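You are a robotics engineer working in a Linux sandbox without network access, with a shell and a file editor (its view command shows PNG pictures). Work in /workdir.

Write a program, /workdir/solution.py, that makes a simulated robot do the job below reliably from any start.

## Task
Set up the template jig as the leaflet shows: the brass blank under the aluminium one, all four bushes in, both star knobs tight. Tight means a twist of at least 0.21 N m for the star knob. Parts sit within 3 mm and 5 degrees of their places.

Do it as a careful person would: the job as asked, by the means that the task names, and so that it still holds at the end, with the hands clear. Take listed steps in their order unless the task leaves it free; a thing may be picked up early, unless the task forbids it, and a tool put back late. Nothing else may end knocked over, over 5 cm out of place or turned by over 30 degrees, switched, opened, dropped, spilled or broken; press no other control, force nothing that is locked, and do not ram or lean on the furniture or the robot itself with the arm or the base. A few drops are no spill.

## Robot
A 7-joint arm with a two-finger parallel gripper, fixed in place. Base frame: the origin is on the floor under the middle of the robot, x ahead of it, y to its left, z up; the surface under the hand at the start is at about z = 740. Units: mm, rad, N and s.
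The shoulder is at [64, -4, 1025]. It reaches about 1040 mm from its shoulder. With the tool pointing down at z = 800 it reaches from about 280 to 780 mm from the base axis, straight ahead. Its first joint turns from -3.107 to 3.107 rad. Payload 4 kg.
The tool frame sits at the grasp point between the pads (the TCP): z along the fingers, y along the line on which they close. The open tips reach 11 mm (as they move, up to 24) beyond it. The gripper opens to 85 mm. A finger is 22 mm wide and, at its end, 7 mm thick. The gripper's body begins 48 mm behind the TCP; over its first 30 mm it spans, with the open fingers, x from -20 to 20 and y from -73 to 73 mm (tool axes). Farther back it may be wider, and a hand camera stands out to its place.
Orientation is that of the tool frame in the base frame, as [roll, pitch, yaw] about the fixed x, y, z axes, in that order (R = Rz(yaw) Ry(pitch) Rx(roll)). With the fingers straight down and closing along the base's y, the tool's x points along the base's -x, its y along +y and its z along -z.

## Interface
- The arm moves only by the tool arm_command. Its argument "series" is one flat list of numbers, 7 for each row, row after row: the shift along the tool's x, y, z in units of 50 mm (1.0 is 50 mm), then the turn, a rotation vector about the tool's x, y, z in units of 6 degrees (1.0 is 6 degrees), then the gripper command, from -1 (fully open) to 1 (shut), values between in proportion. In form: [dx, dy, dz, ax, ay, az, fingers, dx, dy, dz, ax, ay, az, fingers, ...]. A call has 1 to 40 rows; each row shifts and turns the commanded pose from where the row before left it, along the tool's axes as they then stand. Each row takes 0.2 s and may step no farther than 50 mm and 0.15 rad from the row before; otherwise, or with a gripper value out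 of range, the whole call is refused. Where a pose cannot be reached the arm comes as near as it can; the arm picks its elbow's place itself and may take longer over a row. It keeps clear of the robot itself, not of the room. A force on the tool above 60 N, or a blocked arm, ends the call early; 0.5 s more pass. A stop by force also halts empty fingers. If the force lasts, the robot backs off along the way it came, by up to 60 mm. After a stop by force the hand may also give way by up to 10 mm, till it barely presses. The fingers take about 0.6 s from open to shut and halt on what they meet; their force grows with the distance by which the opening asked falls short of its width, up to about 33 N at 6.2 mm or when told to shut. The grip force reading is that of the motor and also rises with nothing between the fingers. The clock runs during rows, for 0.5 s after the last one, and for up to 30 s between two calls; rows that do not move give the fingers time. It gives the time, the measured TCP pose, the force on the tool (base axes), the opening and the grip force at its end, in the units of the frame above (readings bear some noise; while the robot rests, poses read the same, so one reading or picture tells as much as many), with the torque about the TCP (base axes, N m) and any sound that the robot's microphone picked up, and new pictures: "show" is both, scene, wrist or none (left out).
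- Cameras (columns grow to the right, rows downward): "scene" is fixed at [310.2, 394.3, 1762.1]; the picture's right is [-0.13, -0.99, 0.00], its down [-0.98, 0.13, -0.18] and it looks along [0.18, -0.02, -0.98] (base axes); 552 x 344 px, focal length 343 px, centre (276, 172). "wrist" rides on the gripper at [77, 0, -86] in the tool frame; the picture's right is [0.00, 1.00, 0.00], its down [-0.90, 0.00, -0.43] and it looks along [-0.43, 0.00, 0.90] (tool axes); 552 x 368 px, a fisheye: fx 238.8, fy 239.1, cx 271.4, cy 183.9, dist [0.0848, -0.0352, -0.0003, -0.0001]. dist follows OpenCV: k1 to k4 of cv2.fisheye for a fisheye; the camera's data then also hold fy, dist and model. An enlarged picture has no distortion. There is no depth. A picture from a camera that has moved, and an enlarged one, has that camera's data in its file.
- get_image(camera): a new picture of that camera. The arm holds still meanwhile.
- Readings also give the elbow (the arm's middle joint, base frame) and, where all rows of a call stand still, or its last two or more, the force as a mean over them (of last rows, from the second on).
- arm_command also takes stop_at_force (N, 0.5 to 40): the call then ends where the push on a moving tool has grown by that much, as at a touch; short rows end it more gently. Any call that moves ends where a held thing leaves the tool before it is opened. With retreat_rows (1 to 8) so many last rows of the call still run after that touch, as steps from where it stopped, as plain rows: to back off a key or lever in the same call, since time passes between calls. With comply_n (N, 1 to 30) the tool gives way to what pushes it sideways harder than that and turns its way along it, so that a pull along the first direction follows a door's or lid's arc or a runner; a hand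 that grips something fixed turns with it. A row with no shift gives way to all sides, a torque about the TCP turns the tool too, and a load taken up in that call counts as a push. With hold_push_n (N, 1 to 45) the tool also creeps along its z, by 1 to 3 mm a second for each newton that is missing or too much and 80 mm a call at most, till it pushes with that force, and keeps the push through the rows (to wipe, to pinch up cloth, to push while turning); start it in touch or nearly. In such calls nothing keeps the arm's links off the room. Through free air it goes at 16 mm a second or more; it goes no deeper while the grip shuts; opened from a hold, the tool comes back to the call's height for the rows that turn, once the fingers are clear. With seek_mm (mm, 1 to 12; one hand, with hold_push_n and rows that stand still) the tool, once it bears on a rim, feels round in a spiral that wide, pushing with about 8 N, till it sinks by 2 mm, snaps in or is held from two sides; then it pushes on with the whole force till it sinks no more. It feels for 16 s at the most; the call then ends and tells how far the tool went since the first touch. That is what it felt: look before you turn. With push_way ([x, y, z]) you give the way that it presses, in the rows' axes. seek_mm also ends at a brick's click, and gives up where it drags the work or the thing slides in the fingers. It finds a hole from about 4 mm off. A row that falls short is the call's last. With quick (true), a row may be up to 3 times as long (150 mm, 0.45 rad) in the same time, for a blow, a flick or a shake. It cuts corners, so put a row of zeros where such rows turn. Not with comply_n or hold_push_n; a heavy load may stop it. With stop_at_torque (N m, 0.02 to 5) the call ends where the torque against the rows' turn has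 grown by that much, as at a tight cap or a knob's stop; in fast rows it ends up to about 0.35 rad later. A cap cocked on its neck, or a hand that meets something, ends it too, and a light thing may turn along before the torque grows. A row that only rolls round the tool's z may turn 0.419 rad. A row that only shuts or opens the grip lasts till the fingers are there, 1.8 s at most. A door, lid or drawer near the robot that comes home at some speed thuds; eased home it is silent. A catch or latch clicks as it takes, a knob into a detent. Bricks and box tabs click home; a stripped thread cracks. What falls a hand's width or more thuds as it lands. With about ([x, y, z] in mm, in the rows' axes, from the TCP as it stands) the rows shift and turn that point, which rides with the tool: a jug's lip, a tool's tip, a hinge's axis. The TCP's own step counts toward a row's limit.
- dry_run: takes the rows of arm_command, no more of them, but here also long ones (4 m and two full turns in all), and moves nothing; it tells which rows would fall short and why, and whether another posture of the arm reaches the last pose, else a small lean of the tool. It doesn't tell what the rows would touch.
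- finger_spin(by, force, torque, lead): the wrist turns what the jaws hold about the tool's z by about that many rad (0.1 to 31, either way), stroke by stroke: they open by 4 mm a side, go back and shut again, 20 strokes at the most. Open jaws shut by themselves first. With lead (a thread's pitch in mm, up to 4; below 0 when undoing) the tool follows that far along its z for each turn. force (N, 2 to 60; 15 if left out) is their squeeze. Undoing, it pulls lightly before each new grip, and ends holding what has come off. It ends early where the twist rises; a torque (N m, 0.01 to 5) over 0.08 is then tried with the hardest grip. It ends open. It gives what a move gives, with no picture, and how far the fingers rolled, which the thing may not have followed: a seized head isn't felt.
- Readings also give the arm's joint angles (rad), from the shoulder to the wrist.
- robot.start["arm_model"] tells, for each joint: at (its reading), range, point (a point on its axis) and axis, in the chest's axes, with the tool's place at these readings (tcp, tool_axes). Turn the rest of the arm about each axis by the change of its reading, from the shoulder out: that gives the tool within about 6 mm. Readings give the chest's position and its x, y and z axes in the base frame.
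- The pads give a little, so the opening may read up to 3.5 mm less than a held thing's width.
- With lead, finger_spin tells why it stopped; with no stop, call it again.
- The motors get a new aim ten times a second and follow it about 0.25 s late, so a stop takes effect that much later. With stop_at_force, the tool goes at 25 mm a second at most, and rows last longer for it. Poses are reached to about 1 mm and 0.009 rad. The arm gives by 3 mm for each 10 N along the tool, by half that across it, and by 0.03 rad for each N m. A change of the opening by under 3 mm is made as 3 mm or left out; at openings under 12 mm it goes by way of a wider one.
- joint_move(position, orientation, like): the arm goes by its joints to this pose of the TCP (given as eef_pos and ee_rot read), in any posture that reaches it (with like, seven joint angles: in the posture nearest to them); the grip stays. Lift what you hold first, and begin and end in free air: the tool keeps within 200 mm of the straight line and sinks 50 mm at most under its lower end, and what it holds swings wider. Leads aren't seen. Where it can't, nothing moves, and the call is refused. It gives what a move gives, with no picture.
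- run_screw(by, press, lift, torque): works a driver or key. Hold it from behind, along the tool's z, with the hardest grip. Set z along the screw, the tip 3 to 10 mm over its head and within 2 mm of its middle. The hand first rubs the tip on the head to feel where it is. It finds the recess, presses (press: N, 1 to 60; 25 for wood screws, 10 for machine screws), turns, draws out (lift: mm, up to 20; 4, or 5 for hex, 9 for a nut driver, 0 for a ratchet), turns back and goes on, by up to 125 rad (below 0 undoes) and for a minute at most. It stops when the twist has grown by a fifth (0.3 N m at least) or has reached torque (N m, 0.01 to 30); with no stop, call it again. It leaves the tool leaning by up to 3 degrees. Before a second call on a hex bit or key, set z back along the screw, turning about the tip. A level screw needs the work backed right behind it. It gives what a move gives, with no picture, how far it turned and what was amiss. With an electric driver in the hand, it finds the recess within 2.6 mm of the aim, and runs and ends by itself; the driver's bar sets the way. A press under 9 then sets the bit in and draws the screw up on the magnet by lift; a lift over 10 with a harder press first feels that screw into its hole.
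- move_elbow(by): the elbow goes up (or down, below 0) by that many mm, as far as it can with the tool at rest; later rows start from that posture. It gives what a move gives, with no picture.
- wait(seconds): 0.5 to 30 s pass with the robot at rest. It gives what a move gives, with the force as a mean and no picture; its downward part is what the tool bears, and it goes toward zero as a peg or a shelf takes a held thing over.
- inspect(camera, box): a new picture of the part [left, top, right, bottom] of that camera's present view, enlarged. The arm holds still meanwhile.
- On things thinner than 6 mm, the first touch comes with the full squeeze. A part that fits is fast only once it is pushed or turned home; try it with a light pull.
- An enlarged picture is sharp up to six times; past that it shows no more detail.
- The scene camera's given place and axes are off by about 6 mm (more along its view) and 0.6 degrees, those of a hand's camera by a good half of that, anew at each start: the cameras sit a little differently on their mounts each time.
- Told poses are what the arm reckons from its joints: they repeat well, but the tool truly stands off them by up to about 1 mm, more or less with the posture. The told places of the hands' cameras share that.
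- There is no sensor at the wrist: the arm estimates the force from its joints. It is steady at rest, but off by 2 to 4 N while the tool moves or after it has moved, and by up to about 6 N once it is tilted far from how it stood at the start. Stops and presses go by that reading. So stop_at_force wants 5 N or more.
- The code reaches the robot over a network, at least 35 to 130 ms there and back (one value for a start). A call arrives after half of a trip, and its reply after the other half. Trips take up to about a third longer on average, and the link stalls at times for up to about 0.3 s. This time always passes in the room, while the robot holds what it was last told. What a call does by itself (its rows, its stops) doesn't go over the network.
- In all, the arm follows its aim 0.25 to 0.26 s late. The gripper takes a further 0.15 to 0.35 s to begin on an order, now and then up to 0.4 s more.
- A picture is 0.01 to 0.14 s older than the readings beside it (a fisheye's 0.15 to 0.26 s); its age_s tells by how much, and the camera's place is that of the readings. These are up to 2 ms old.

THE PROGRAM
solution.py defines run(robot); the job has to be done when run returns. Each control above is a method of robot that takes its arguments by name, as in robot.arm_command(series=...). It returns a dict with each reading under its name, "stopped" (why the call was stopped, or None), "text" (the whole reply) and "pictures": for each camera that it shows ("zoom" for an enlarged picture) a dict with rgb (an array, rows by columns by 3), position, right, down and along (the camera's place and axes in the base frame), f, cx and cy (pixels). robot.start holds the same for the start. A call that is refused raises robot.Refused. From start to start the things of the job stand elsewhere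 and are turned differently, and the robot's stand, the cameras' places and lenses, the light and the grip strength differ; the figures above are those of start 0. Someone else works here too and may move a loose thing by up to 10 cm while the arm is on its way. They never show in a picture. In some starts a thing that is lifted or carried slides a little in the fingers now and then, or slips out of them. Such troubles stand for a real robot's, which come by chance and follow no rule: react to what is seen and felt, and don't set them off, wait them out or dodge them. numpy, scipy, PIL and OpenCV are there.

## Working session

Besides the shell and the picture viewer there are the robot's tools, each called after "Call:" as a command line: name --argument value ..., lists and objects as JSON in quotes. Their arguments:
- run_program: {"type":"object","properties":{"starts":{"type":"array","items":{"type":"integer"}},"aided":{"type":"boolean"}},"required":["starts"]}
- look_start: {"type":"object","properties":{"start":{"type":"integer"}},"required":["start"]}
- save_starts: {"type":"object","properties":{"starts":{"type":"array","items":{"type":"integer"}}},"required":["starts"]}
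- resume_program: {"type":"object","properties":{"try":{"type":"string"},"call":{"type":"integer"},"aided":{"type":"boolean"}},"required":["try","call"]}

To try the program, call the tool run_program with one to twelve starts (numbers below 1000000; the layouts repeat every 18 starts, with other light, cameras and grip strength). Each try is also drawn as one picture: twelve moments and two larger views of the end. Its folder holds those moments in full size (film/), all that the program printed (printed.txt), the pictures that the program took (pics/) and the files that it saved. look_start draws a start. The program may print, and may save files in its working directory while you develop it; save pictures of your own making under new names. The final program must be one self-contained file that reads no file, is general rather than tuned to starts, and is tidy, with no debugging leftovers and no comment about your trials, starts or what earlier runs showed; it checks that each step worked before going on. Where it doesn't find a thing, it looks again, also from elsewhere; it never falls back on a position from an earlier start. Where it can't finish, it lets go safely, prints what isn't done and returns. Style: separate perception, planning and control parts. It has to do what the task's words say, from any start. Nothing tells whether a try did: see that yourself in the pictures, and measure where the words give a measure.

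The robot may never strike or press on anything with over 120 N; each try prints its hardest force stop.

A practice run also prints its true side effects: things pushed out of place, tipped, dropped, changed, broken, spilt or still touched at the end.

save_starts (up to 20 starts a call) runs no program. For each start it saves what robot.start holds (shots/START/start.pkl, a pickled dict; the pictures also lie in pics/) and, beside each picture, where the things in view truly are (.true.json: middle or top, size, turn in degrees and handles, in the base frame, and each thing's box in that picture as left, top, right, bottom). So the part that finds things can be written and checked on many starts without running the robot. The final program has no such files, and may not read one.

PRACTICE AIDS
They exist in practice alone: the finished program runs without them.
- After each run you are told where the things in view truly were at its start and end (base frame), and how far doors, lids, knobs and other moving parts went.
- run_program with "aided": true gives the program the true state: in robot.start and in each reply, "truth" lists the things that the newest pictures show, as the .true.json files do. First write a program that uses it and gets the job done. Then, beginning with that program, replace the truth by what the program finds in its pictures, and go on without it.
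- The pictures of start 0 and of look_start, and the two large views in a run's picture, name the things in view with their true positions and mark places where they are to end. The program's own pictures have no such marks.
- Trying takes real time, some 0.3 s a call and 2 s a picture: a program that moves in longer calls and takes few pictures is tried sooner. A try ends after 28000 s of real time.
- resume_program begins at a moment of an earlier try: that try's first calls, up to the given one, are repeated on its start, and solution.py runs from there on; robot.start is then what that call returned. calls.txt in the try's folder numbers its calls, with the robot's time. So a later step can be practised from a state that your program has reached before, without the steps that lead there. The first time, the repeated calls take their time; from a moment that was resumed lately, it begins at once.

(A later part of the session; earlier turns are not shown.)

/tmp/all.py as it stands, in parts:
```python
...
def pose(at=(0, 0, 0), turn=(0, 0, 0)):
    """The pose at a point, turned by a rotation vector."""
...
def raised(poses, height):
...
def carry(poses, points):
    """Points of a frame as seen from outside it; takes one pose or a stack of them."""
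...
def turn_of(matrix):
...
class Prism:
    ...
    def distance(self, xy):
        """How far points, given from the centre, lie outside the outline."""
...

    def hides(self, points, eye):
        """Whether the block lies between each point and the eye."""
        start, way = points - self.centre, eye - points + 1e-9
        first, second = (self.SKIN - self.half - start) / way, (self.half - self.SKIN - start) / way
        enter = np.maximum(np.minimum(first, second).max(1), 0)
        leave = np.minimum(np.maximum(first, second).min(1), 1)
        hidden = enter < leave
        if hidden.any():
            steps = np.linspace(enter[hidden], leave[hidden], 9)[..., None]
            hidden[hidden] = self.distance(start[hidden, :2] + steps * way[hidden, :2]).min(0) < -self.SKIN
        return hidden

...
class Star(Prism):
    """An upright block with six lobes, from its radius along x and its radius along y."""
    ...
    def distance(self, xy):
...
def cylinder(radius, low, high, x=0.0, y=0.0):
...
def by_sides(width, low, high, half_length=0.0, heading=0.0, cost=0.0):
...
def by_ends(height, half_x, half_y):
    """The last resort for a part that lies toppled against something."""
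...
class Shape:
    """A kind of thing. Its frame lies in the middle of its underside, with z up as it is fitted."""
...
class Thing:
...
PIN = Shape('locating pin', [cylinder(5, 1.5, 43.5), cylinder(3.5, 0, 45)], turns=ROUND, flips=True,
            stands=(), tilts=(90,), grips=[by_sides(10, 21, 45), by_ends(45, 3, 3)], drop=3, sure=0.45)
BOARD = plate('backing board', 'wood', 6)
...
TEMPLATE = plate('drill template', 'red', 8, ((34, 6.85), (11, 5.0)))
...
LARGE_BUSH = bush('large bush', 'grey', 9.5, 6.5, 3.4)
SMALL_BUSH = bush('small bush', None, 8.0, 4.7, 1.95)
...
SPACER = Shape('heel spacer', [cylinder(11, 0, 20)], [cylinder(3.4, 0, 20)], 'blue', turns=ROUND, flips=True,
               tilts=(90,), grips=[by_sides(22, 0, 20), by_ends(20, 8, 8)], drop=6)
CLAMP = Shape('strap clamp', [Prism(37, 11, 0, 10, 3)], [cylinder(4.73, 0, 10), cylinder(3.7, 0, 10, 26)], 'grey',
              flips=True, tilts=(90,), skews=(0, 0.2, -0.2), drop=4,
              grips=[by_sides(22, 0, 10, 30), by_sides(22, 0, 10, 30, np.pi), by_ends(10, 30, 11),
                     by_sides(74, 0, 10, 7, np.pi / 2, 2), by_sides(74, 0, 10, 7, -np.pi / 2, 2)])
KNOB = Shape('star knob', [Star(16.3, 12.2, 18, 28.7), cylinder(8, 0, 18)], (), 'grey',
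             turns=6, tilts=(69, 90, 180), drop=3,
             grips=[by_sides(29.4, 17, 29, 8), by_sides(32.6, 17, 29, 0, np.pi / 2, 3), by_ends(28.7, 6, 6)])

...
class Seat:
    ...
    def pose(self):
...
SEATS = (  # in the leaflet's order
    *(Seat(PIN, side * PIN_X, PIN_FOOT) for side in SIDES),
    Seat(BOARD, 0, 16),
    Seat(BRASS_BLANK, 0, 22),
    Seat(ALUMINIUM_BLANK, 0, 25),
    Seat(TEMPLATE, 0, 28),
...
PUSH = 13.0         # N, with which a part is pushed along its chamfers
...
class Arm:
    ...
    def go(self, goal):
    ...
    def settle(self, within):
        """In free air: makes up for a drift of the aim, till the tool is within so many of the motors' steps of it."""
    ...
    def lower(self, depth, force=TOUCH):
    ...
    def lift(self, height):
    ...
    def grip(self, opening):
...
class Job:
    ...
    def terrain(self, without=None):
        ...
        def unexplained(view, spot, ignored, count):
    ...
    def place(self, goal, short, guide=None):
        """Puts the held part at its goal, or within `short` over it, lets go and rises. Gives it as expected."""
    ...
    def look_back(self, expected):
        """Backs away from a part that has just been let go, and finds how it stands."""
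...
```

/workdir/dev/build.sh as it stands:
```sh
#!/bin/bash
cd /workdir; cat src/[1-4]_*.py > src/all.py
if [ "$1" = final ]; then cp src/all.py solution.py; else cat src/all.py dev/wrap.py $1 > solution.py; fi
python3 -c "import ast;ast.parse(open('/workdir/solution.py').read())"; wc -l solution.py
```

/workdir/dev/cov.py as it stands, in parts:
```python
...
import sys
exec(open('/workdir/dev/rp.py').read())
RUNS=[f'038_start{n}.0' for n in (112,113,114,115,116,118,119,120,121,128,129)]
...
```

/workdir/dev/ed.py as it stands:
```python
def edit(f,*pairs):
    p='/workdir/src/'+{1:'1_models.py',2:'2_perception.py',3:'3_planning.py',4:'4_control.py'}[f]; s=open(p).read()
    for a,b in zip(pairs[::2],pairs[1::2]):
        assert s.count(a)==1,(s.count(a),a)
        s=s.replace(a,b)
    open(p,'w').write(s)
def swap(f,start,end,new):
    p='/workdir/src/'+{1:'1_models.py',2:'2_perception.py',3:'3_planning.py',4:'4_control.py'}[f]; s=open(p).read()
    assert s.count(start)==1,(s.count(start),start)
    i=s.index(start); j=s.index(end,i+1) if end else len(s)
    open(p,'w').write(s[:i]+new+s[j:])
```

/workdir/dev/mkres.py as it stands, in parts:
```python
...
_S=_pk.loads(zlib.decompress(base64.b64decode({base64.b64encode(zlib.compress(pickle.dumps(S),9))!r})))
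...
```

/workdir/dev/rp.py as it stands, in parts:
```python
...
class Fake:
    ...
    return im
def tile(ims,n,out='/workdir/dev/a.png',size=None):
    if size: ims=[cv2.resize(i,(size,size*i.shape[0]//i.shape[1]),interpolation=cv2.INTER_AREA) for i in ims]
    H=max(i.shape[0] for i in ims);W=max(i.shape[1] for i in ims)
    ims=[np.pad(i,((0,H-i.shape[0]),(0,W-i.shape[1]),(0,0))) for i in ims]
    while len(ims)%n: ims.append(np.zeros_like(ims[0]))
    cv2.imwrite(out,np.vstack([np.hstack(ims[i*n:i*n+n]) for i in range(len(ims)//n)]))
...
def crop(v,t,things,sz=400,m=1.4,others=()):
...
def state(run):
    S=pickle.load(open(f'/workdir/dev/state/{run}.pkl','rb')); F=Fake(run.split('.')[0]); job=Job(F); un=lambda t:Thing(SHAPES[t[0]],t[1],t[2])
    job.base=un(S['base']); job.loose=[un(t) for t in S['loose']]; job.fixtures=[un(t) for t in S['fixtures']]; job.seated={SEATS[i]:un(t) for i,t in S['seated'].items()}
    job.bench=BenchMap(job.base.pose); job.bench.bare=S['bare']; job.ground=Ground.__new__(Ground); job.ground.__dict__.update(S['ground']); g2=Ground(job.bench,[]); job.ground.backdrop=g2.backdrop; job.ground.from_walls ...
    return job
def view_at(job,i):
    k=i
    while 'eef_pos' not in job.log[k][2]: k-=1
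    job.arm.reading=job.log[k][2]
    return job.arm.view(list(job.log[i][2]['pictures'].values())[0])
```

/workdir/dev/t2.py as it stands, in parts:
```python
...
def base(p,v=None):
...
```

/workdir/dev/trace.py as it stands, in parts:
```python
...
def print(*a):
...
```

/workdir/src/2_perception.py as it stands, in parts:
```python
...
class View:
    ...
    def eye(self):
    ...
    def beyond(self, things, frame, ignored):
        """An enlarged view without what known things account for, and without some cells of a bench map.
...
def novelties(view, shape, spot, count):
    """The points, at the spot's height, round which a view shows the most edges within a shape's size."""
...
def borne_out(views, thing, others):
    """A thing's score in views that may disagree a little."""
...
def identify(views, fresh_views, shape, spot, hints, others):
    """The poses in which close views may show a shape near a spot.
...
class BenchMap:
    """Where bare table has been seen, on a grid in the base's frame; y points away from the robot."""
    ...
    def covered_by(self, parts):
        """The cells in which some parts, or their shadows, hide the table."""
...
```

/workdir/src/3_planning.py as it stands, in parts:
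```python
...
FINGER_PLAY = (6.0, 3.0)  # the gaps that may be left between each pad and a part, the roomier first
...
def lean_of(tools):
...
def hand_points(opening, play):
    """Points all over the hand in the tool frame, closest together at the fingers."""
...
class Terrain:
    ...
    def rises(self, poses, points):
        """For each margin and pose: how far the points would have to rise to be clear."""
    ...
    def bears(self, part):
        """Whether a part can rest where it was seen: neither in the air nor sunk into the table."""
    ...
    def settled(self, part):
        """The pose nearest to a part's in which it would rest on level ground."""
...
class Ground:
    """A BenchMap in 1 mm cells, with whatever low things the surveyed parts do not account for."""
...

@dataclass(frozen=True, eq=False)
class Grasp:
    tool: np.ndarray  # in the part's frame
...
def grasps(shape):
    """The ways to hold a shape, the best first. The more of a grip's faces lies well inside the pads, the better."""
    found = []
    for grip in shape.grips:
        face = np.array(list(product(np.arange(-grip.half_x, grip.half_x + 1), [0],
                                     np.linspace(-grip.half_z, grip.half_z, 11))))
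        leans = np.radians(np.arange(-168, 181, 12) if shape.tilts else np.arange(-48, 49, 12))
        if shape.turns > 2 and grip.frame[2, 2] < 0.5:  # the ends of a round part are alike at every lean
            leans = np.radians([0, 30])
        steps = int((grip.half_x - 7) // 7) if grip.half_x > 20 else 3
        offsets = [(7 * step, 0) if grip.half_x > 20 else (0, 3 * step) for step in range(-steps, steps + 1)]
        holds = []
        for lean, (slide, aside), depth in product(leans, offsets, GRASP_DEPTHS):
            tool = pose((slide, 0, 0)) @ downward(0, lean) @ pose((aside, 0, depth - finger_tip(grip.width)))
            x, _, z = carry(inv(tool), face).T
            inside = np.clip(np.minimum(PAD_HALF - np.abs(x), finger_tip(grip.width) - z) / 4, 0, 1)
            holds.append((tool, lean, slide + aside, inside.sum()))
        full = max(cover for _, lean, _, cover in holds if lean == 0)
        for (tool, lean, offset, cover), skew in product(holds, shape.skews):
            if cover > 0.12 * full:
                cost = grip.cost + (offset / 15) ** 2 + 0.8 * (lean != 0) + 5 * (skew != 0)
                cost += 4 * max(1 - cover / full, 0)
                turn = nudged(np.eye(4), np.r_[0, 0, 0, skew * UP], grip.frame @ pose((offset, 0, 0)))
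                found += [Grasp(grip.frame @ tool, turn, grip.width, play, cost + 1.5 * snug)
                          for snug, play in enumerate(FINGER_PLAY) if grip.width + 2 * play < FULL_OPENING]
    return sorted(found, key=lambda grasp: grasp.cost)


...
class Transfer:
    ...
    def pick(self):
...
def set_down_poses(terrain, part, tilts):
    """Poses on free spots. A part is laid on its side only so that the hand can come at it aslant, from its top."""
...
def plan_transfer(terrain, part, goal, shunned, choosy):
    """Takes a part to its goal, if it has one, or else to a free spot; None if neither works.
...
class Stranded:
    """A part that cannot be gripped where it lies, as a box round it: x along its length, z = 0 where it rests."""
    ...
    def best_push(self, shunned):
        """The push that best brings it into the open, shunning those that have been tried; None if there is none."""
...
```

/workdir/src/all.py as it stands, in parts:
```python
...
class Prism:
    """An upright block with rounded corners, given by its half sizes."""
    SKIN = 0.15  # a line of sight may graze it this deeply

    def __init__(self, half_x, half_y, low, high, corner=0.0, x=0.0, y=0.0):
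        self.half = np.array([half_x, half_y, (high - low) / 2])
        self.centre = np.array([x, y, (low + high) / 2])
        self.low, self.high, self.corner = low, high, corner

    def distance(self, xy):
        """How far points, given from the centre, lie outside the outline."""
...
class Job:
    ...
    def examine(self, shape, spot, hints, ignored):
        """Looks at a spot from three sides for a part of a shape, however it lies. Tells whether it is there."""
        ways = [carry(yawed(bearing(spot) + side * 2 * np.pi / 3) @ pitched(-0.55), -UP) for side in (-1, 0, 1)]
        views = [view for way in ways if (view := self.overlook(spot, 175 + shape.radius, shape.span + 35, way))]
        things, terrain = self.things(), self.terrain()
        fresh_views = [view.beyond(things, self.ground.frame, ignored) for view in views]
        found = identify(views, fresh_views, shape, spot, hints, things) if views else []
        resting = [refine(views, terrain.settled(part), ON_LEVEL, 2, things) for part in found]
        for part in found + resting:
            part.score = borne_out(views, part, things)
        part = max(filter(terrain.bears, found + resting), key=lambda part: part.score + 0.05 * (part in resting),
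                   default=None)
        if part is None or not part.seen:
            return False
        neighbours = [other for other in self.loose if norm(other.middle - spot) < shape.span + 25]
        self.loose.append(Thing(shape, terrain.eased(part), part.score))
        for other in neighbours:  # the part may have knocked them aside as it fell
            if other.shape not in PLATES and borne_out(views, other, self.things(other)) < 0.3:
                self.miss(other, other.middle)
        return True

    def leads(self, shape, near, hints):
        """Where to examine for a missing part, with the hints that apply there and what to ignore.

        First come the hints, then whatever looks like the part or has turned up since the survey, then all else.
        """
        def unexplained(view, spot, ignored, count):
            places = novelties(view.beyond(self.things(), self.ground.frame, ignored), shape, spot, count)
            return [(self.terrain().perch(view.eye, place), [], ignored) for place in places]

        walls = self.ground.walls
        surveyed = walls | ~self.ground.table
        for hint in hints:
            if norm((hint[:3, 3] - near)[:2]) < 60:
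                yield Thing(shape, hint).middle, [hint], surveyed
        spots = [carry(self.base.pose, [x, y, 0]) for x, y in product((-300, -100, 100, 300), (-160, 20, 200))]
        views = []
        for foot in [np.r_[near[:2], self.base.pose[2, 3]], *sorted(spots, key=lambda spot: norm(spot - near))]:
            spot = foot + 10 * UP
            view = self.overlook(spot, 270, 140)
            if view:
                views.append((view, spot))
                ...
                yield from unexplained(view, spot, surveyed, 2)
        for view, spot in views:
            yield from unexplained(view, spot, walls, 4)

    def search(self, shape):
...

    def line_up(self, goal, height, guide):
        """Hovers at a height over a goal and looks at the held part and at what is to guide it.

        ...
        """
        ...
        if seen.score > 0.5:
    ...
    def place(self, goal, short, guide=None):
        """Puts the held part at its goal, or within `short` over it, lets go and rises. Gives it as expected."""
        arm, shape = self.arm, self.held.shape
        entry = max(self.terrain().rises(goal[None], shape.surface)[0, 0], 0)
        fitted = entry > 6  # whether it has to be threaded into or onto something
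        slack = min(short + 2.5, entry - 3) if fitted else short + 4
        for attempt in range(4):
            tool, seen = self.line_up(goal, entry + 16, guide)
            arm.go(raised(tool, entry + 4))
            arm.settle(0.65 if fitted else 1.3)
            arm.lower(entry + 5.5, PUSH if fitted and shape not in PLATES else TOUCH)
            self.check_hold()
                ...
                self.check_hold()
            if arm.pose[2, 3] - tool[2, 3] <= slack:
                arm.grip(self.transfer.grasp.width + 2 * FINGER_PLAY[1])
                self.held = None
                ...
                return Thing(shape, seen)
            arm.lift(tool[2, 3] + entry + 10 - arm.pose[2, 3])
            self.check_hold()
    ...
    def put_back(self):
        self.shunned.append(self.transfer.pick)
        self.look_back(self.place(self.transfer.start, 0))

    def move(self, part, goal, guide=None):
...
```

```bash
cd /workdir; export OMP_NUM_THREADS=1; cat > /tmp/e.py <<'E'
import sys; sys.path.insert(0,'/workdir/dev')
from ed import *
s=open('/workdir/dev/rp.py').read()
a=s.index("job.ground=Ground.__new__(Ground)"); b=s.index("job.arm.mount=S['mount']")
s=s[:a]+"cov=S['ground']['table'][::2,::2]|job.bench.covered_by([job.base,*job.fixtures]); job.bench.covered_by=lambda p:cov; job.ground=Ground(job.bench,[]); job.oldwalls=S['ground']['walls']; "+s[b:]
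open('/workdir/dev/rp.py','w').write(s)
edit(1,'''KNOB = Shape('star knob', [Star(16.3, 12.2, 18, 28.7), cylinder(8, 0, 18)], (), 'grey',
             turns=6, tilts=(69, 90, 180), drop=3,
             grips=[by_sides(29.4, 17, 29, 8), by_sides(32.6, 17, 29, 0, np.pi / 2, 3), by_ends(28.7, 6, 6)])''',
'''KNOB = Shape('star knob', [Star(16.3, 12.2, 18, 28.7), cylinder(8, 0, 18)], [cylinder(4.1, 0, 9)], 'grey',
             turns=6, tilts=(69, 90, 180), drop=3,
             grips=[by_sides(29.4, 17, 29, 8), by_sides(32.6, 17, 29, 0, np.pi / 2, 3), by_ends(28.7, 6, 6),
                    by_sides(16, 0, 12, cost=7), by_sides(16, 0, 12, 0, np.pi / 2, 7)])''')
E
python3 /tmp/e.py; cat > /tmp/v.py <<'E'
exec(open('/workdir/dev/rp.py').read())
# how deep do the existing grasps' hands reach into their own part?
for sh in (PIN,LARGE_BUSH,SMALL_BUSH,SPACER,CLAMP,KNOB,BOARD,TEMPLATE):
    G=[g for g in grasps(sh) if g.play==3]; D=[]
    for g in G:
        pts=carry(g.tool,hand_points(g.width,0)); d=0
        for p in sh.prisms:
            l=pts-p.centre; d=max(d,np.minimum(-p.distance(l[:,:2]),p.half[2]-abs(l[:,2])).max())
        D.append(d)
    D=np.array(D); W=np.array([g.width for g in G])
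    print(sh.name,[(w,(W==w).sum(),(D[W==w]>1).sum(),round(D[W==w].max(),1)) for w in np.unique(W)])
for r in ('038_start112.0','038_start113.0','038_start114.0','038_start115.0','038_start116.0','038_start118.0','038_start119.0','038_start120.0','038_start121.0','045_start136'):
    job=state(r); print(r,(job.oldwalls&~job.ground.walls).sum(),(~job.oldwalls&job.ground.walls).sum())
E
python3 /tmp/v.py
```

```text
locating pin [(np.int64(10), np.int64(1798), np.int64(0), np.float64(0.0)), (np.int64(45), np.int64(98), np.int64(0), np.float64(0.0))]
large bush [(np.float64(18.0), np.int64(98), np.int64(0), np.float64(0.0)), (np.float64(19.0), np.int64(1552), np.int64(0), np.float64(0.0))]
small bush [(np.float64(16.0), np.int64(1552), np.int64(0), np.float64(0.0)), (np.float64(18.0), np.int64(98), np.int64(0), np.float64(0.0))]
heel spacer [(np.int64(20), np.int64(134), np.int64(0), np.float64(0.0)), (np.int64(22), np.int64(1754), np.int64(0), np.float64(0.0))]
strap clamp [(np.int64(10), np.int64(6918), np.int64(12), np.float64(2.4)), (np.int64(22), np.int64(12768), np.int64(0), np.float64(0.0)), (np.int64(74), np.int64(10512), np.int64(0), np.float64(0.0))]
star knob [(np.float64(16.0), np.int64(3180), np.int64(1744), np.float64(5.3)), (np.float64(28.7), np.int64(122), np.int64(0), np.float64(0.0)), (np.float64(29.4), np.int64(1866), np.int64(0), np.float64(0.0)), (np.float64(32.6), np.int64(1590), np.int64(0), np.float64(0.0))]
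backing board [(np.int64(56), np.int64(1529), np.int64(13), np.float64(2.8))]
drill template [(np.int64(56), np.int64(1586), np.int64(16), np.float64(3.8))]
038_start112.0 0 0
038_start113.0 0 0
038_start114.0 0 0
038_start115.0 200 0
038_start116.0 0 0
038_start118.0 380 0
038_start119.0 0 0
038_start120.0 0 0
038_start121.0 0 0
045_start136 260 0
```

```bash
cd /workdir; export OMP_NUM_THREADS=1; cat > /tmp/e.py <<'E'
import sys; sys.path.insert(0,'/workdir/dev')
from ed import *
edit(1,'''    def hides(self, points, eye):
        """Whether the block lies between each point and the eye."""''','''    def encloses(self, points, margin=0.0):
        """Whether each point lies within the block, or within so much of it."""
        inside = points - self.centre
        return (self.distance(inside[..., :2]) < margin) & (np.abs(inside[..., 2]) < self.half[2] + margin)

    def hides(self, points, eye):
        """Whether the block lies between each point and the eye."""''')
edit(3,'''            holds.append((tool, lean, slide + aside, inside.sum()))
''','''            hand = carry(grip.frame @ tool, hand_points(grip.width, 0))
            if not any(prism.encloses(hand, -0.5).any() for prism in shape.prisms):
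                holds.append((tool, lean, slide + aside, inside.sum()))
''','''        full = max(cover for _, lean, _, cover in holds if lean == 0)
''','''        full = max([cover for _, lean, _, cover in holds if lean == 0] or [cover for *_, cover in holds])
''')
E
python3 /tmp/e.py; cat > /tmp/v.py <<'E'
exec(open('/workdir/dev/rp.py').read())
for sh in (PIN,LARGE_BUSH,SMALL_BUSH,SPACER,CLAMP,KNOB,BOARD,TEMPLATE):
    t0=time.time(); G=[g for g in grasps(sh) if g.play==3]
    W=np.array([g.width for g in G]); C=np.array([g.cost for g in G])
    print(sh.name,[(float(w),int((W==w).sum()),round(float(C[W==w].min()),1)) for w in np.unique(W)],round(time.time()-t0,1))
job=state('045_start136'); T=job.terrain()
p=Thing(KNOB,pickle.load(open('/tmp/k.pkl','rb')),0.5)
t0=time.time(); t=plan_transfer(T,p,job.base.pose@SEATS[15].pose,[],True)
print(t and (t.cost,t.final,np.degrees(lean_of(t.pick)),t.pick[:3,3],t.grasp.width,t.grasp.play,t.goal[:3,3],np.degrees(np.arccos(t.goal[2,2])),t.short),time.time()-t0)
pu=Stranded(T,p).best_push([]); print(pu)
views=[view_at(job,i) for i in (445,447,449)]
things=job.things(); walls=job.ground.walls; surveyed=walls|~job.ground.table
fr=[v.beyond(things,job.ground.frame,surveyed&~job.ground.skirting) for v in views]
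found=identify(views,fr,KNOB,np.array([603,608,754.]),[],things)
for p in found[:3]: print(p.middle,np.degrees(p.tilt),p.score,borne_out(views,p,things),T.bears(p))
for i in (451,459,461):
    v=view_at(job,i)
    for ign in (surveyed,walls,walls&~job.ground.skirting): print(i,np.round(novelties(v.beyond(things,job.ground.frame,ign),KNOB,np.array([597,593,750.]),4)).tolist())
tile([crop(v,found[0],[(found[0],(0,255,0))],450) for v in views],3)
E
python3 /tmp/v.py
```

```text
locating pin [(10.0, 1798, 1.5), (45.0, 98, 6.5)] 0.5
large bush [(18.0, 98, 6.5), (19.0, 1552, 1.5)] 0.7
small bush [(16.0, 1552, 1.5), (18.0, 98, 6.5)] 0.7
heel spacer [(20.0, 134, 6.5), (22.0, 1754, 1.5)] 0.3
strap clamp [(10.0, 6906, 6.5), (22.0, 12768, 1.5), (74.0, 10512, 3.5)] 2.1
star knob [(16.0, 1374, 9.3), (28.7, 122, 6.5), (29.4, 1866, 1.5), (32.6, 1590, 4.5)] 1.4
backing board [(56.0, 1514, 1.5)] 0.3
drill template [(56.0, 1568, 1.5)] 0.3
(np.float64(11.13356547746521), False, np.float64(33.32078213448561), array([602.91, 611.81, 768.79]), 16, 6.0, array([329.86, 445.05, 754.79]), np.float64(90.0), np.float64(0.0)) 7.170205354690552
Push(tool=array([[  0.  ,  -1.  ,  -0.  , 591.71],
       [ -0.85,  -0.  ,   0.52, 592.46],
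       [ -0.52,   0.  ,  -0.85, 767.89],
       [  0.  ,   0.  ,   0.  ,   1.  ]]), opening=0, stroke=array([-0.04, 23.  ,  0.  ]), cost=np.float64(0.9654798479012336))
[602.75 633.9  753.95] 89.64793213761013 0.5460928800829019 0.5755791887969534 True
[602.77 633.9  753.88] 89.26859777655602 0.5409667708200532 0.5715417904525179 True
[602.76 633.89 753.94] 89.16607234799093 0.5400492912636023 0.571242249980637 True
451 [[603.0, 626.0, 750.0], [549.0, 530.0, 750.0], [557.0, 486.0, 750.0]]
451 [[603.0, 626.0, 750.0], [549.0, 530.0, 750.0], [557.0, 486.0, 750.0]]
451 [[604.0, 642.0, 750.0], [514.0, 644.0, 750.0], [768.0, 645.0, 750.0], [690.0, 645.0, 750.0]]
459 [[604.0, 627.0, 750.0], [544.0, 528.0, 750.0], [545.0, 484.0, 750.0], [495.0, 406.0, 750.0]]
459 [[604.0, 627.0, 750.0], [544.0, 528.0, 750.0], [545.0, 484.0, 750.0], [495.0, 406.0, 750.0]]
459 [[605.0, 642.0, 750.0], [637.0, 646.0, 750.0], [477.0, 645.0, 750.0], [517.0, 645.0, 750.0]]
461 [[602.0, 626.0, 750.0], [559.0, 512.0, 750.0], [559.0, 470.0, 750.0], [559.0, 552.0, 750.0]]
461 [[602.0, 626.0, 750.0], [559.0, 512.0, 750.0], [559.0, 470.0, 750.0], [559.0, 552.0, 750.0]]
461 [[757.0, 400.0, 750.0], [603.0, 641.0, 750.0], [755.0, 472.0, 750.0], [791.0, 481.0, 750.0]]
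```

```bash
cd /workdir; export OMP_NUM_THREADS=1; cat > /tmp/e.py <<'E'
import sys; sys.path.insert(0,'/workdir/dev')
from ed import *
edit(1,'''    def encloses(self, points, margin=0.0):
        """Whether each point lies within the block, or within so much of it."""
        inside = points - self.centre
        return (self.distance(inside[..., :2]) < margin) & (np.abs(inside[..., 2]) < self.half[2] + margin)
''','''    def encloses(self, points):
        inside = points - self.centre
        return np.maximum(self.distance(inside[:, :2]), np.abs(inside[:, 2]) - self.half[2]) < -self.SKIN
''','''    SKIN = 0.15  # a line of sight may graze it this deeply''','''    SKIN = 0.15  # a line of sight, or a finger, may graze it this deeply''')
edit(3,'prism.encloses(hand, -0.5)','prism.encloses(hand)',
'''@dataclass
class Push:''','''def refuge(terrain, held, transfer):
    """Where to put down a held part that cannot be taken on, given in the tool's frame.

    It goes back where it came from, unless it lay askew there: the jaws would only take it askew again.
    """
    part = Thing(held.shape, transfer.start)
    if norm(turn_of(inv(part.pose) @ terrain.settled(part).pose)) < 0.06:
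        return part.pose
    poses = set_down_poses(terrain, part, [180 * (transfer.goal[2, 2] < 0)])
    costs = terrain.costs(poses @ inv(held.pose), hand_points(transfer.grasp.width, FINGER_PLAY[1]), 20)[0]
    return poses[costs.argmin()] if np.isfinite(costs).any() else part.pose


@dataclass
class Push:''')
edit(4,'''view.beyond(things, self.ground.frame, ignored) for view in views]''','''view.beyond(things, self.ground.frame, ignored & ~self.ground.skirting) for view in views]''',
'''        for view, spot in views:
            yield from unexplained(view, spot, walls, 4)
''','''        for ignored, (view, spot) in product((walls, walls & ~self.ground.skirting), views):
            yield from unexplained(view, spot, ignored, 4)
''',
'''        """Puts the held part at its goal, or within `short` over it, lets go and rises. Gives it as expected."""
''','''        """Puts the held part at its goal, or within `short` over it, lets go and rises. Gives it as expected.

        A part that is merely set down, with no guide, may in the end be let go from somewhat higher up.
        """
''',
'''            if arm.pose[2, 3] - tool[2, 3] <= slack:
''','''            if arm.pose[2, 3] - tool[2, 3] <= slack + (0 if guide else 7 * attempt):
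''',
'''        self.look_back(self.place(self.transfer.start, 0))
''','''        self.look_back(self.place(refuge(self.terrain(), self.held, self.transfer), 0))
''')
E
python3 /tmp/e.py; awk 'length>120' src/[1-4]*.py; python3 dev/mkres.py 045_start136 'job.lost[KNOB]=(np.array([597,593,850.]),[pose((602.9,608,739.8))]); job.tight.add(SEATS[14])'; grep -n "^44[2-4]" runs/045_start136/calls.txt | cut -c1-150
```

```text
2002 solution.py
442:442 1203.8 s arm_command
443:443 1205.1 s arm_command
444:444 1212.8 s arm_command
```

Call:
resume_program --try "045_start136" --call 443

```text
start 136: the program ran to its end; ended at 1219 s after 6 calls; force stops 0; side effects: none; picture: runs/046_start136/film.png
truly, at the start (base frame, mm): locating pin middle [541.0, 522.0, 766.0], turned -90.0 degrees; locating pin middle [541.0, 478.0, 766.0], turned -90.0 degrees; brown backing board middle [658.0, 190.0, 755.0], turned -90.0 degrees; brass blank middle [486.0, 5.0, 753.0], turned -90.0 degrees; long aluminium blank middle [658.0, 5.0, 753.0], turned -90.0 degrees; red drill template middle [576.0, 5.0, 756.0], turned -91.0 degrees; large drill bush middle [619.0, 463.0, 749.0], turned 102.0 degrees; small drill bush middle [362.0, 417.0, 749.0], turned 139.0 degrees; small drill bush middle [407.0, 358.0, 749.0], turned -4.0 degrees; large drill bush middle [354.0, 474.0, 749.0], turned -30.0 degrees; blue heel spacer middle [434.0, 244.0, 750.0], turned -118.0 degrees; strap clamp middle [592.0, 337.0, 745.0], turned 102.0 degrees; blue heel spacer middle [312.0, 420.0, 750.0], turned -175.0 degrees; strap clamp middle [486.0, 595.0, 745.0], turned 157.0 degrees; star knob middle [604.0, 611.0, 754.0], turned -111.0 degrees; star knob middle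 [647.0, 399.0, 754.0], turned 96.0 degrees
truly, at the end (base frame, mm): red drill template middle [502.0, 261.0, 772.0], turned -90.0 degrees; strap clamp middle [501.0, 360.0, 781.0], turned 90.0 degrees; star knob middle [602.0, 634.0, 755.0], turned 179.0 degrees; template jig leaflet middle [851.0, 285.0, 873.0], turned -85.0 degrees
   ~~~~~~~~^^^^^^
  File "solution.py", line 1837, in fill
    part = self.choose(seat.shape)
  File "solution.py", line 1678, in choose
    self.search(shape)
    ~~~~~~~~~~~^^^^^^^
  File "solution.py", line 1948, in g
    out = f(self, *a, **k)
  File "solution.py", line 1997, in _sr2
    def _sr2(s,shape): s._n0=_n()+1; _sr(s,shape)
                                     ~~~^^^^^^^^^
  File "solution.py", line 1665, in search
    if self.examine(shape, spot, hints, ignored):
       ~~~~~~~~~~~~^^^^^^^^^^^^^^^^^^^^^^^^^^^^^
  File "solution.py", line 1948, in g
    out = f(self, *a, **k)
  File "solution.py", line 1617, in examine
    fresh_views = [view.beyond(things, self.ground.frame, ignored & ~self.ground.skirting) for view in views]
                                                                     ^^^^^^^^^^^^^^^^^^^^
AttributeError: 'Ground' object has no attribute 'skirting'

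calls 7 real 8 cpu 0
```

```bash
cd /workdir; export OMP_NUM_THREADS=1; python3 - <<'E'
s=open('dev/mkres.py').read()
a=s.index("job.ground=Ground.__new__"); b=s.index("last=16")
s=s[:a]+"job.bench=BenchMap(job.base.pose); job.bench.bare=_S['bare']; job.bench.covered_by=lambda p:_S['ground']['table'][::2,::2]; job.ground=Ground(job.bench,[]); "+s[b:]
open('dev/mkres.py','w').write(s)
E
python3 dev/mkres.py 045_start136 'job.lost[KNOB]=(np.array([597,593,850.]),[pose((602.9,608,739.8))]); job.tight.add(SEATS[14])'
```

```text
2002 solution.py
```

Call:
resume_program --try "045_start136" --call 443

```text
start 136: the program ran to its end; ended at 1527 s after 51 calls; force stops 0; side effects: none; picture: runs/047_start136/film.png
truly, at the start (base frame, mm): locating pin middle [541.0, 522.0, 766.0], turned -90.0 degrees; locating pin middle [541.0, 478.0, 766.0], turned -90.0 degrees; brown backing board middle [658.0, 190.0, 755.0], turned -90.0 degrees; brass blank middle [486.0, 5.0, 753.0], turned -90.0 degrees; long aluminium blank middle [658.0, 5.0, 753.0], turned -90.0 degrees; red drill template middle [576.0, 5.0, 756.0], turned -91.0 degrees; large drill bush middle [619.0, 463.0, 749.0], turned 102.0 degrees; small drill bush middle [362.0, 417.0, 749.0], turned 139.0 degrees; small drill bush middle [407.0, 358.0, 749.0], turned -4.0 degrees; large drill bush middle [354.0, 474.0, 749.0], turned -30.0 degrees; blue heel spacer middle [434.0, 244.0, 750.0], turned -118.0 degrees; strap clamp middle [592.0, 337.0, 745.0], turned 102.0 degrees; blue heel spacer middle [312.0, 420.0, 750.0], turned -175.0 degrees; strap clamp middle [486.0, 595.0, 745.0], turned 157.0 degrees; star knob middle [604.0, 611.0, 754.0], turned -111.0 degrees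; star knob middle [647.0, 399.0, 754.0], turned 96.0 degrees
truly, at the end (base frame, mm): locating pin middle [502.0, 313.0, 767.0], turned -94.0 degrees; locating pin middle [502.0, 207.0, 767.0], turned 167.0 degrees; brown backing board middle [501.0, 260.0, 759.0], turned -90.0 degrees; brass blank middle [502.0, 260.0, 763.0], turned -90.0 degrees; long aluminium blank middle [502.0, 260.0, 766.0], turned -90.0 degrees; red drill template middle [502.0, 261.0, 772.0], turned -90.0 degrees; large drill bush middle [503.0, 227.0, 777.0], turned 21.0 degrees; small drill bush middle [503.0, 272.0, 777.0], turned -111.0 degrees; small drill bush middle [503.0, 249.0, 777.0], turned -5.0 degrees; large drill bush middle [502.0, 295.0, 777.0], turned -29.0 degrees; strap clamp middle [502.0, 160.0, 781.0], turned -90.0 degrees; blue heel spacer middle [501.0, 386.0, 766.0], turned -175.0 degrees; strap clamp middle [502.0, 360.0, 781.0], turned 91.0 degrees; star knob middle [501.0, 360.0, 801.0], turned -146.0 degrees; star knob middle [501.0, 160.0, 801.0], turned 49.0 degrees; brass thumb nut middle [569.0, -130.0, 746.0], turned 0.0 degrees
The jig is set up and both knobs are tight.
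calls 52 real 223 cpu 39
```

```bash
cd /workdir; export OMP_NUM_THREADS=1; cut -c1-190 runs/047_start136/trace.txt; python3 dev/st.py 045_start130 129 | tail -1; python3 dev/mkres.py 045_start130 'job.lost[ALUMINIUM_BLANK]=(np.array([618,74,800.]),[]); last=6'
```

```text
#6   examine star knob [603. 608. 754.] h1 -> [602.78 633.84 754.35] 0.61 tilt 90.0
#6   searched; truth []
#8 PICK star knob at [602.41 634.49 754.52] tilt 90.1 cost 11.3 lean 29.9/30.0 play 6.0 short 0.0 ASIDE sight 0.81
#14   hand 0.71 off [-0.17  0.04 -0.14] [ 0.  -0.1  0. ] guide 0.12 [0. 0.]
#16   down [-0.43 -1.16 -0.26] of 5.5 F [0.0, 1.3, 2.6] 
#20   back 0.79 off [-0.24 -1.07 -0.05] [-0.  -0.  -0.4]
#24 PICK star knob at [318.23 450.65 754.65] tilt 90.0 cost 8.5 lean 42.0/48.0 play 6.0 short 0.0  sight 0.83
#30   hand 0.75 off [-2.75 -0.13  2.01] [-2.1  0.6  1.9] guide 0.11 [0. 0.]
#33   down [ 0.16  0.45 -2.35] of 14.5 F [-0.6, 1.8, 0.6] 
#37   back 0.84 off [-0.27 -0.65 -0.11] [ 0.   0.  -3.2]
#40   spin [500.6 359.5 830.7] 15.708 None
#41   spin [501.5 360.1 828.8] 15.708 None
#42   spin [500.8 359.5 827.4] 6.946 the twist at the wrist rose to the torque asked fo
#46   knob 0.72 off [-0.34 -0.33 -0.48]
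#49   regain [ 0.61  0.76 -0.14  1.27  0.11  1.12 -0.17] -> [ 0.42  0.38 -0.16  1.67  0.07  1.1  -0.06]
#51 The jig is set up and both knobs are tight.
#51 calls 52 real 223 cpu 39
log ended 130
2002 solution.py
```

Call:
resume_program --try "045_start130" --call 128

```text
start 130: the program ran to its end; ended at 477 s after 82 calls; force stops 1, the hardest at 66 N; side effects: none; picture: runs/048_start130/film.png
truly, at the start (base frame, mm): locating pin middle [541.0, 522.0, 766.0], turned -90.0 degrees; locating pin middle [541.0, 478.0, 766.0], turned -90.0 degrees; brown backing board middle [658.0, 190.0, 755.0], turned -90.0 degrees; brass blank middle [486.0, 5.0, 753.0], turned -90.0 degrees; long aluminium blank middle [658.0, 5.0, 753.0], turned -90.0 degrees; red drill template middle [572.0, 5.0, 756.0], turned -90.0 degrees; large drill bush middle [627.0, 495.0, 749.0], turned 40.0 degrees; small drill bush middle [404.0, 306.0, 749.0], turned 70.0 degrees; small drill bush middle [355.0, 349.0, 749.0], turned 30.0 degrees; large drill bush middle [632.0, 422.0, 749.0], turned -75.0 degrees; blue heel spacer middle [629.0, 306.0, 750.0], turned 173.0 degrees; strap clamp middle [386.0, 442.0, 745.0], turned -170.0 degrees; blue heel spacer middle [675.0, 548.0, 750.0], turned -149.0 degrees; strap clamp middle [451.0, 553.0, 745.0], turned -43.0 degrees; star knob middle [538.0, 590.0, 754.0], turned 100.0 degrees; star knob middle [375.0, 516.0, 754.0], turned 62.0 degrees
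truly, at the end (base frame, mm): locating pin middle [501.0, 313.0, 767.0], turned -79.0 degrees; locating pin middle [501.0, 207.0, 767.0], turned -101.0 degrees; brown backing board middle [501.0, 260.0, 759.0], turned -90.0 degrees; long aluminium blank middle [502.0, 261.0, 766.0], turned -90.0 degrees; red drill template middle [501.0, 261.0, 772.0], turned -90.0 degrees; large drill bush middle [627.0, 495.0, 749.0], turned 40.0 degrees; small drill bush middle [404.0, 306.0, 749.0], turned 70.0 degrees; small drill bush middle [355.0, 349.0, 749.0], turned 30.0 degrees; large drill bush middle [632.0, 422.0, 749.0], turned -75.0 degrees; blue heel spacer middle [629.0, 306.0, 750.0], turned 173.0 degrees; strap clamp middle [386.0, 442.0, 745.0], turned -170.0 degrees; blue heel spacer middle [675.0, 548.0, 750.0], turned -149.0 degrees; strap clamp middle [451.0, 553.0, 745.0], turned -43.0 degrees; star knob middle [538.0, 590.0, 754.0], turned 100.0 degrees; star knob middle [375.0, 516.0, 754.0], turned 62.0 degrees; template jig leaflet middle [851.0, 240.0, 873.0], turned -84.0 degrees
Trying again: the aluminium blank does not go down.
Trying again: the aluminium blank slipped out of the fingers.
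Not done: small bush not in place; small bush not in place; large bush not in place; large bush not in place; heel spacer not in place; heel spacer not in place; strap clamp not in place; strap clamp not in place; star knob not in place; star knob not in place; star knob not tight; star knob not tight
calls 83 real 188 cpu 21
```

```bash
cd /workdir; export OMP_NUM_THREADS=1; cut -c1-190 runs/048_start130/trace.txt; cat > /tmp/v.py <<'E'
exec(open('/workdir/dev/rp.py').read())
log=Fake('048_start130').log
ims=[]
for i in range(1,62):
    n,k,o=log[i]
    if o.get('pictures'):
        p=list(o['pictures'].values())[0]; im=p['rgb'][...,::-1].copy(); cv2.putText(im,str(i),(10,40),0,1.2,(0,255,255),2); ims.append(im)
    elif o.get('stopped'): print(i,n,o.get('opening'),o.get('eef_pos'),o.get('ee_rot'),len(k.get('series',[]))//7,{a:b for a,b in k.items() if a!='series'},o['stopped'][:150])
tile(ims[3:15],4,size=400)
E
python3 /tmp/v.py
```

```text
#2 PICK aluminium blank at [618.58  73.66 757.98] tilt 10.2 cost 1.4 lean 10.2/0.0 play 6.0 short 2.8  sight 0.89
#8   hand 0.81 off [ 0.61 -0.04 -4.08] [-10.9  -6.4  -0.2] guide 0.12 [0. 0.]
#13   down [ 0.11  0.08 15.14] of 30.0 F [0.1, 0.7, 3.8] row 6: 
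#16   hand 0.82 off [-0.01 -0.04  0.02] [-0.   0.1 -0. ] guide 0.14 [0. 0.]
#20   down [ 0.46  0.15 15.02] of 30.0 F [0.8, 0.5, 4.3] row 6: 
#21   seek [ 2.36 -0.15 10.82] it sank and bears agai t 327.9
#24   hand 0.82 off [-0.03  0.03  0.07] [-0.1 -0.1  0.1] guide 0.14 [0. 0.]
#26   down [ 0.36 -0.26 15.15] of 30.0 F [0.3, -0.9, 3.8] row 6: 
#27   seek [ 2.46 -1.36 11.55]  t 351.4
#31   hand 0.81 off [-0.06  0.05  0.06] [-0.1  0.   0.1] guide 0.14 [0. 0.]
#33   down [-0.12 -0.41 14.98] of 30.0 F [0.1, 0.4, 3.1] row 6: 
#34   seek [ 2.88 -1.01 11.68]  t 375.9
#35 Trying again: the aluminium blank does not go down.
#38   hand 0.85 off [0.02 0.06 0.08] [-0.1 -0.   0.1] guide 0.19 [0. 0.]
#43   down [-4.01  1.92 14.1 ] of 5.5 F [0.2, -2.1, 2.1] row 3: 
#43 Trying again: the aluminium blank slipped out of the fingers.
#45   overlook [274. 471. 750.] True
#51   examine aluminium blank [301. 465. 741.] h1 -> [301.35 465.59 741.69] 0.83 tilt 0.1
#51   searched; truth []
#53 PICK aluminium blank at [301.16 465.57 741.47] tilt 0.2 cost 2.5 lean 0.2/0.0 play 6.0 short 1.3  sight 0.89
#55   lower 39.0 stopped in row 11: the force on the tool changed b F [0.1, -0.4, 2.5]
#59   hand 0.79 off [ 0.3  -0.11  0.01] [-0.  -0.1 -0.1] guide 0.14 [0. 0.]
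#62   down [0.41 1.05 0.07] of 30.0 F [1.2, -1.5, 6.0] 
#66   back 0.83 off [ 0.73  0.94 -0.07] [-0.2 -0.   0.1]
#68 PICK drill template at [574.4    5.73 755.94] tilt 0.1 cost 0.8 lean 0.1/0.0 play 6.0 short 3.3  sight 0.75
#74   hand 0.64 off [-0.13 -0.14  6.5 ] [-0.   0.1  0. ] guide 0.19 [0. 0.]
#76   down [0.14 1.45 0.61] of 27.0 F [0.8, -0.8, 5.9] 
#80   back 0.68 off [-0.01  1.12  0.3 ] [-0. -0. -0.]
#82 Not done: small bush not in place; small bush not in place; large bush not in place; large bush not in place; heel spacer not in place; heel spacer not in place; strap clamp not in place
#82 calls 83 real 188 cpu 21
13 arm_command 55.0 [503.3, 258.6, 791.7] [-2.944, -0.11, 1.548] 9 {'stop_at_force': 7.0} stopped in row 6: the force on the tool changed by as much as was asked; the commanded pose now lies on the row's line, as far along as the tool got
20 arm_command 55.0 [503.7, 258.7, 791.6] [-2.942, -0.11, 1.548] 9 {'stop_at_force': 7.0} stopped in row 6: the force on the tool changed by as much as was asked; the commanded pose now lies on the row's line, as far along as the tool got
21 arm_command 55.0 [505.6, 258.4, 787.4] [-2.981, -0.128, 1.551] 3 {'hold_push_n': 10, 'seek_mm': 3, 'push_way': [-0.10977830083717488, 0.19707176273284105, 0.9742235087487232]} stopped in row 3: it sank and bears again, or is held from two sides; the commanded pose is now the measured one
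26 arm_command 55.0 [503.6, 258.3, 791.8] [-2.944, -0.105, 1.552] 9 {'stop_at_force': 7.0} stopped in row 6: the force on the tool changed by as much as was asked; the commanded pose now lies on the row's line, as far along as the tool got
33 arm_command 55.0 [503.1, 258.2, 791.7] [-2.941, -0.106, 1.551] 9 {'stop_at_force': 7.0} stopped in row 6: the force on the tool changed by as much as was asked; the commanded pose now lies on the row's line, as far along as the tool got
42 arm_command 2.9 [275.5, 468.9, 766.1] [-2.925, -0.111, 1.389] 3 {} stopped in row 3: the force on the tool passed its limit at 66 N (the readings are from after the stop); the commanded pose is now the measured one
43 arm_command 2.9 [275.5, 468.8, 765.9] [-2.929, -0.114, 1.389] 3 {'stop_at_force': 7.0} stopped in row 3: the force on the tool changed by as much as was asked; the commanded pose now lies on the row's line, as far along as the tool got
55 arm_command 67.8 [302.0, 472.7, 757.0] [3.14, 0.007, 1.419] 11 {'stop_at_force': 7.0} stopped in row 11: the force on the tool changed by as much as was asked; the commanded pose now lies on the row's line, as far along as the tool got
```

```bash
cd /workdir; export OMP_NUM_THREADS=1; cat > /tmp/e.py <<'E'
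import sys; sys.path.insert(0,'/workdir/dev')
from ed import *
edit(4,'''    def line_up(self, goal, height, guide):
''','''    def headroom(self, goal):
        """How far over a goal the held part is clear of all that stands there, and the hand round it too."""
        hand = carry(inv(self.held.pose), hand_points(self.transfer.grasp.width, 0))
        return np.clip(self.terrain().rises(goal[None], np.vstack([self.held.shape.surface, hand]))[0, 0], 0, 50)

    def line_up(self, goal, height, guide):
''','''            tool, seen = self.line_up(goal, entry + 16, guide)
            arm.go(raised(tool, entry + 4))
            arm.settle(0.65 if fitted else 1.3)
            arm.lower(entry + 5.5, PUSH''','''            tool, seen = self.line_up(goal, self.headroom(goal) + 16, guide)
            height = self.headroom(goal) + 4
            arm.go(raised(tool, height))
            arm.settle(0.65 if fitted else 1.3)
            arm.lower(height + 1.5, PUSH''','''            arm.lift(tool[2, 3] + entry + 10 - arm.pose[2, 3])''','''            arm.lift(tool[2, 3] + height + 6 - arm.pose[2, 3])''')
E
python3 /tmp/e.py; awk 'length>120' src/[1-4]*.py; python3 dev/mkres.py 045_start130 'job.lost[ALUMINIUM_BLANK]=(np.array([618,74,800.]),[]); last=6'
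```

```text
2008 solution.py
```

Call:
resume_program --try "045_start130" --call 128

```text
start 130: the program ran to its end; ended at 458 s after 87 calls; force stops 0; side effects: none; picture: runs/049_start130/film.png
truly, at the start (base frame, mm): locating pin middle [541.0, 522.0, 766.0], turned -90.0 degrees; locating pin middle [541.0, 478.0, 766.0], turned -90.0 degrees; brown backing board middle [658.0, 190.0, 755.0], turned -90.0 degrees; brass blank middle [486.0, 5.0, 753.0], turned -90.0 degrees; long aluminium blank middle [658.0, 5.0, 753.0], turned -90.0 degrees; red drill template middle [572.0, 5.0, 756.0], turned -90.0 degrees; large drill bush middle [627.0, 495.0, 749.0], turned 40.0 degrees; small drill bush middle [404.0, 306.0, 749.0], turned 70.0 degrees; small drill bush middle [355.0, 349.0, 749.0], turned 30.0 degrees; large drill bush middle [632.0, 422.0, 749.0], turned -75.0 degrees; blue heel spacer middle [629.0, 306.0, 750.0], turned 173.0 degrees; strap clamp middle [386.0, 442.0, 745.0], turned -170.0 degrees; blue heel spacer middle [675.0, 548.0, 750.0], turned -149.0 degrees; strap clamp middle [451.0, 553.0, 745.0], turned -43.0 degrees; star knob middle [538.0, 590.0, 754.0], turned 100.0 degrees; star knob middle [375.0, 516.0, 754.0], turned 62.0 degrees
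truly, at the end (base frame, mm): locating pin middle [501.0, 313.0, 766.0], turned -79.0 degrees; locating pin middle [501.0, 207.0, 766.0], turned -101.0 degrees; long aluminium blank middle [501.0, 260.0, 766.0], turned -90.0 degrees; red drill template middle [501.0, 260.0, 772.0], turned -90.0 degrees; large drill bush middle [627.0, 495.0, 749.0], turned 40.0 degrees; small drill bush middle [404.0, 306.0, 749.0], turned 70.0 degrees; small drill bush middle [355.0, 349.0, 749.0], turned 30.0 degrees; large drill bush middle [632.0, 422.0, 749.0], turned -75.0 degrees; blue heel spacer middle [629.0, 306.0, 750.0], turned 173.0 degrees; strap clamp middle [386.0, 442.0, 745.0], turned -170.0 degrees; blue heel spacer middle [675.0, 548.0, 750.0], turned -149.0 degrees; strap clamp middle [451.0, 553.0, 745.0], turned -43.0 degrees; star knob middle [538.0, 590.0, 754.0], turned 100.0 degrees; star knob middle [375.0, 516.0, 754.0], turned 62.0 degrees; template jig leaflet middle [851.0, 240.0, 873.0], turned -84.0 degrees; brass thumb nut middle [569.0, -130.0, 746.0], turned 0.0 degrees
Trying again: the aluminium blank does not go down.
Not done: small bush not in place; small bush not in place; large bush not in place; large bush not in place; heel spacer not in place; heel spacer not in place; strap clamp not in place; strap clamp not in place; star knob not in place; star knob not in place; star knob not tight; star knob not tight
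calls 88 real 166 cpu 4
```

```bash
cd /workdir; cut -c1-170 runs/049_start130/trace.txt | tail -22
```

```text
#30   hand 0.82 off [-0.06  0.04  0.04] [-0.1  0.1  0.2] guide 0.14 [0. 0.]
#33   down [-0.13 -0.59 14.18] of 30.0 F [0.6, 0.7, 3.1] row 5: 
#34   seek [ 2.67 -0.89 10.48]  t 377.1
#35 Trying again: the aluminium blank does not go down.
#38   hand 0.84 off [0.04 0.02 0.13] [-0.1  0.2 -0. ] guide 0.18 [0. 0.]
#40   down [-0.27 -0.54 14.75] of 20.4 F [0.3, 0.4, 1.9] row 4: 
#43   hand 0.83 off [0.   0.   0.01] [-0.   0.1 -0. ] guide 0.20 [0. 0.]
#45   down [-0.08  0.05 14.84] of 20.5 F [0.0, 0.7, 1.8] row 4: 
#48   hand 0.84 off [-0.01  0.01  0.03] [-0.  0. -0.] guide 0.19 [0. 0.]
#50   down [ 0.51  0.15 14.51] of 20.4 F [1.0, -1.0, 3.4] row 3: 
#54   back 0.89 off [0.67 0.19 0.08] [-0.1  0.  -0. ]
#56 PICK aluminium blank at [278.3  468.93 741.3 ] tilt 0.2 cost 2.3 lean 0.2/0.0 play 6.0 short 1.3  sight 0.90
#58   lower 39.1 stopped in row 11: the force on the tool changed b F [0.0, -0.3, 3.9]
#62   hand 0.82 off [ 0.67 -0.11 -0.27] [-0.  -0.1  0.3] guide 0.16 [0. 0.]
#67   down [-0.12  0.41  0.23] of 30.0 F [1.7, 0.2, 4.8] 
#71   back 0.81 off [0.34 0.55 0.18] [-0.2 -0.  -0. ]
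#73 PICK drill template at [574.57   6.11 756.08] tilt 0.1 cost 0.8 lean 0.1/0.0 play 6.0 short 3.3  sight 0.76
#79   hand 0.64 off [ 0.01 -0.13 -0.27] [-0.1 -0.1  0.1] guide 0.13 [0. 0.]
#81   down [0.04 0.11 0.51] of 27.0 F [0.4, -2.4, 3.1] 
#85   back 0.67 off [0.2  0.02 0.47] [-0.  -0.   0.1]
#87 Not done: small bush not in place; small bush not in place; large bush not in place; large bush not in place; heel spacer not in place; heel spacer not in place; stra
#87 calls 88 real 166 cpu 4
```

```bash
cd /workdir; sed -i 's/^SEED=3/SEED=4/' dev/inject.py; dev/build.sh "dev/trace.py dev/inject.py"; cp src/all.py dev/vers/050_all.py
```

```text
2025 solution.py
```

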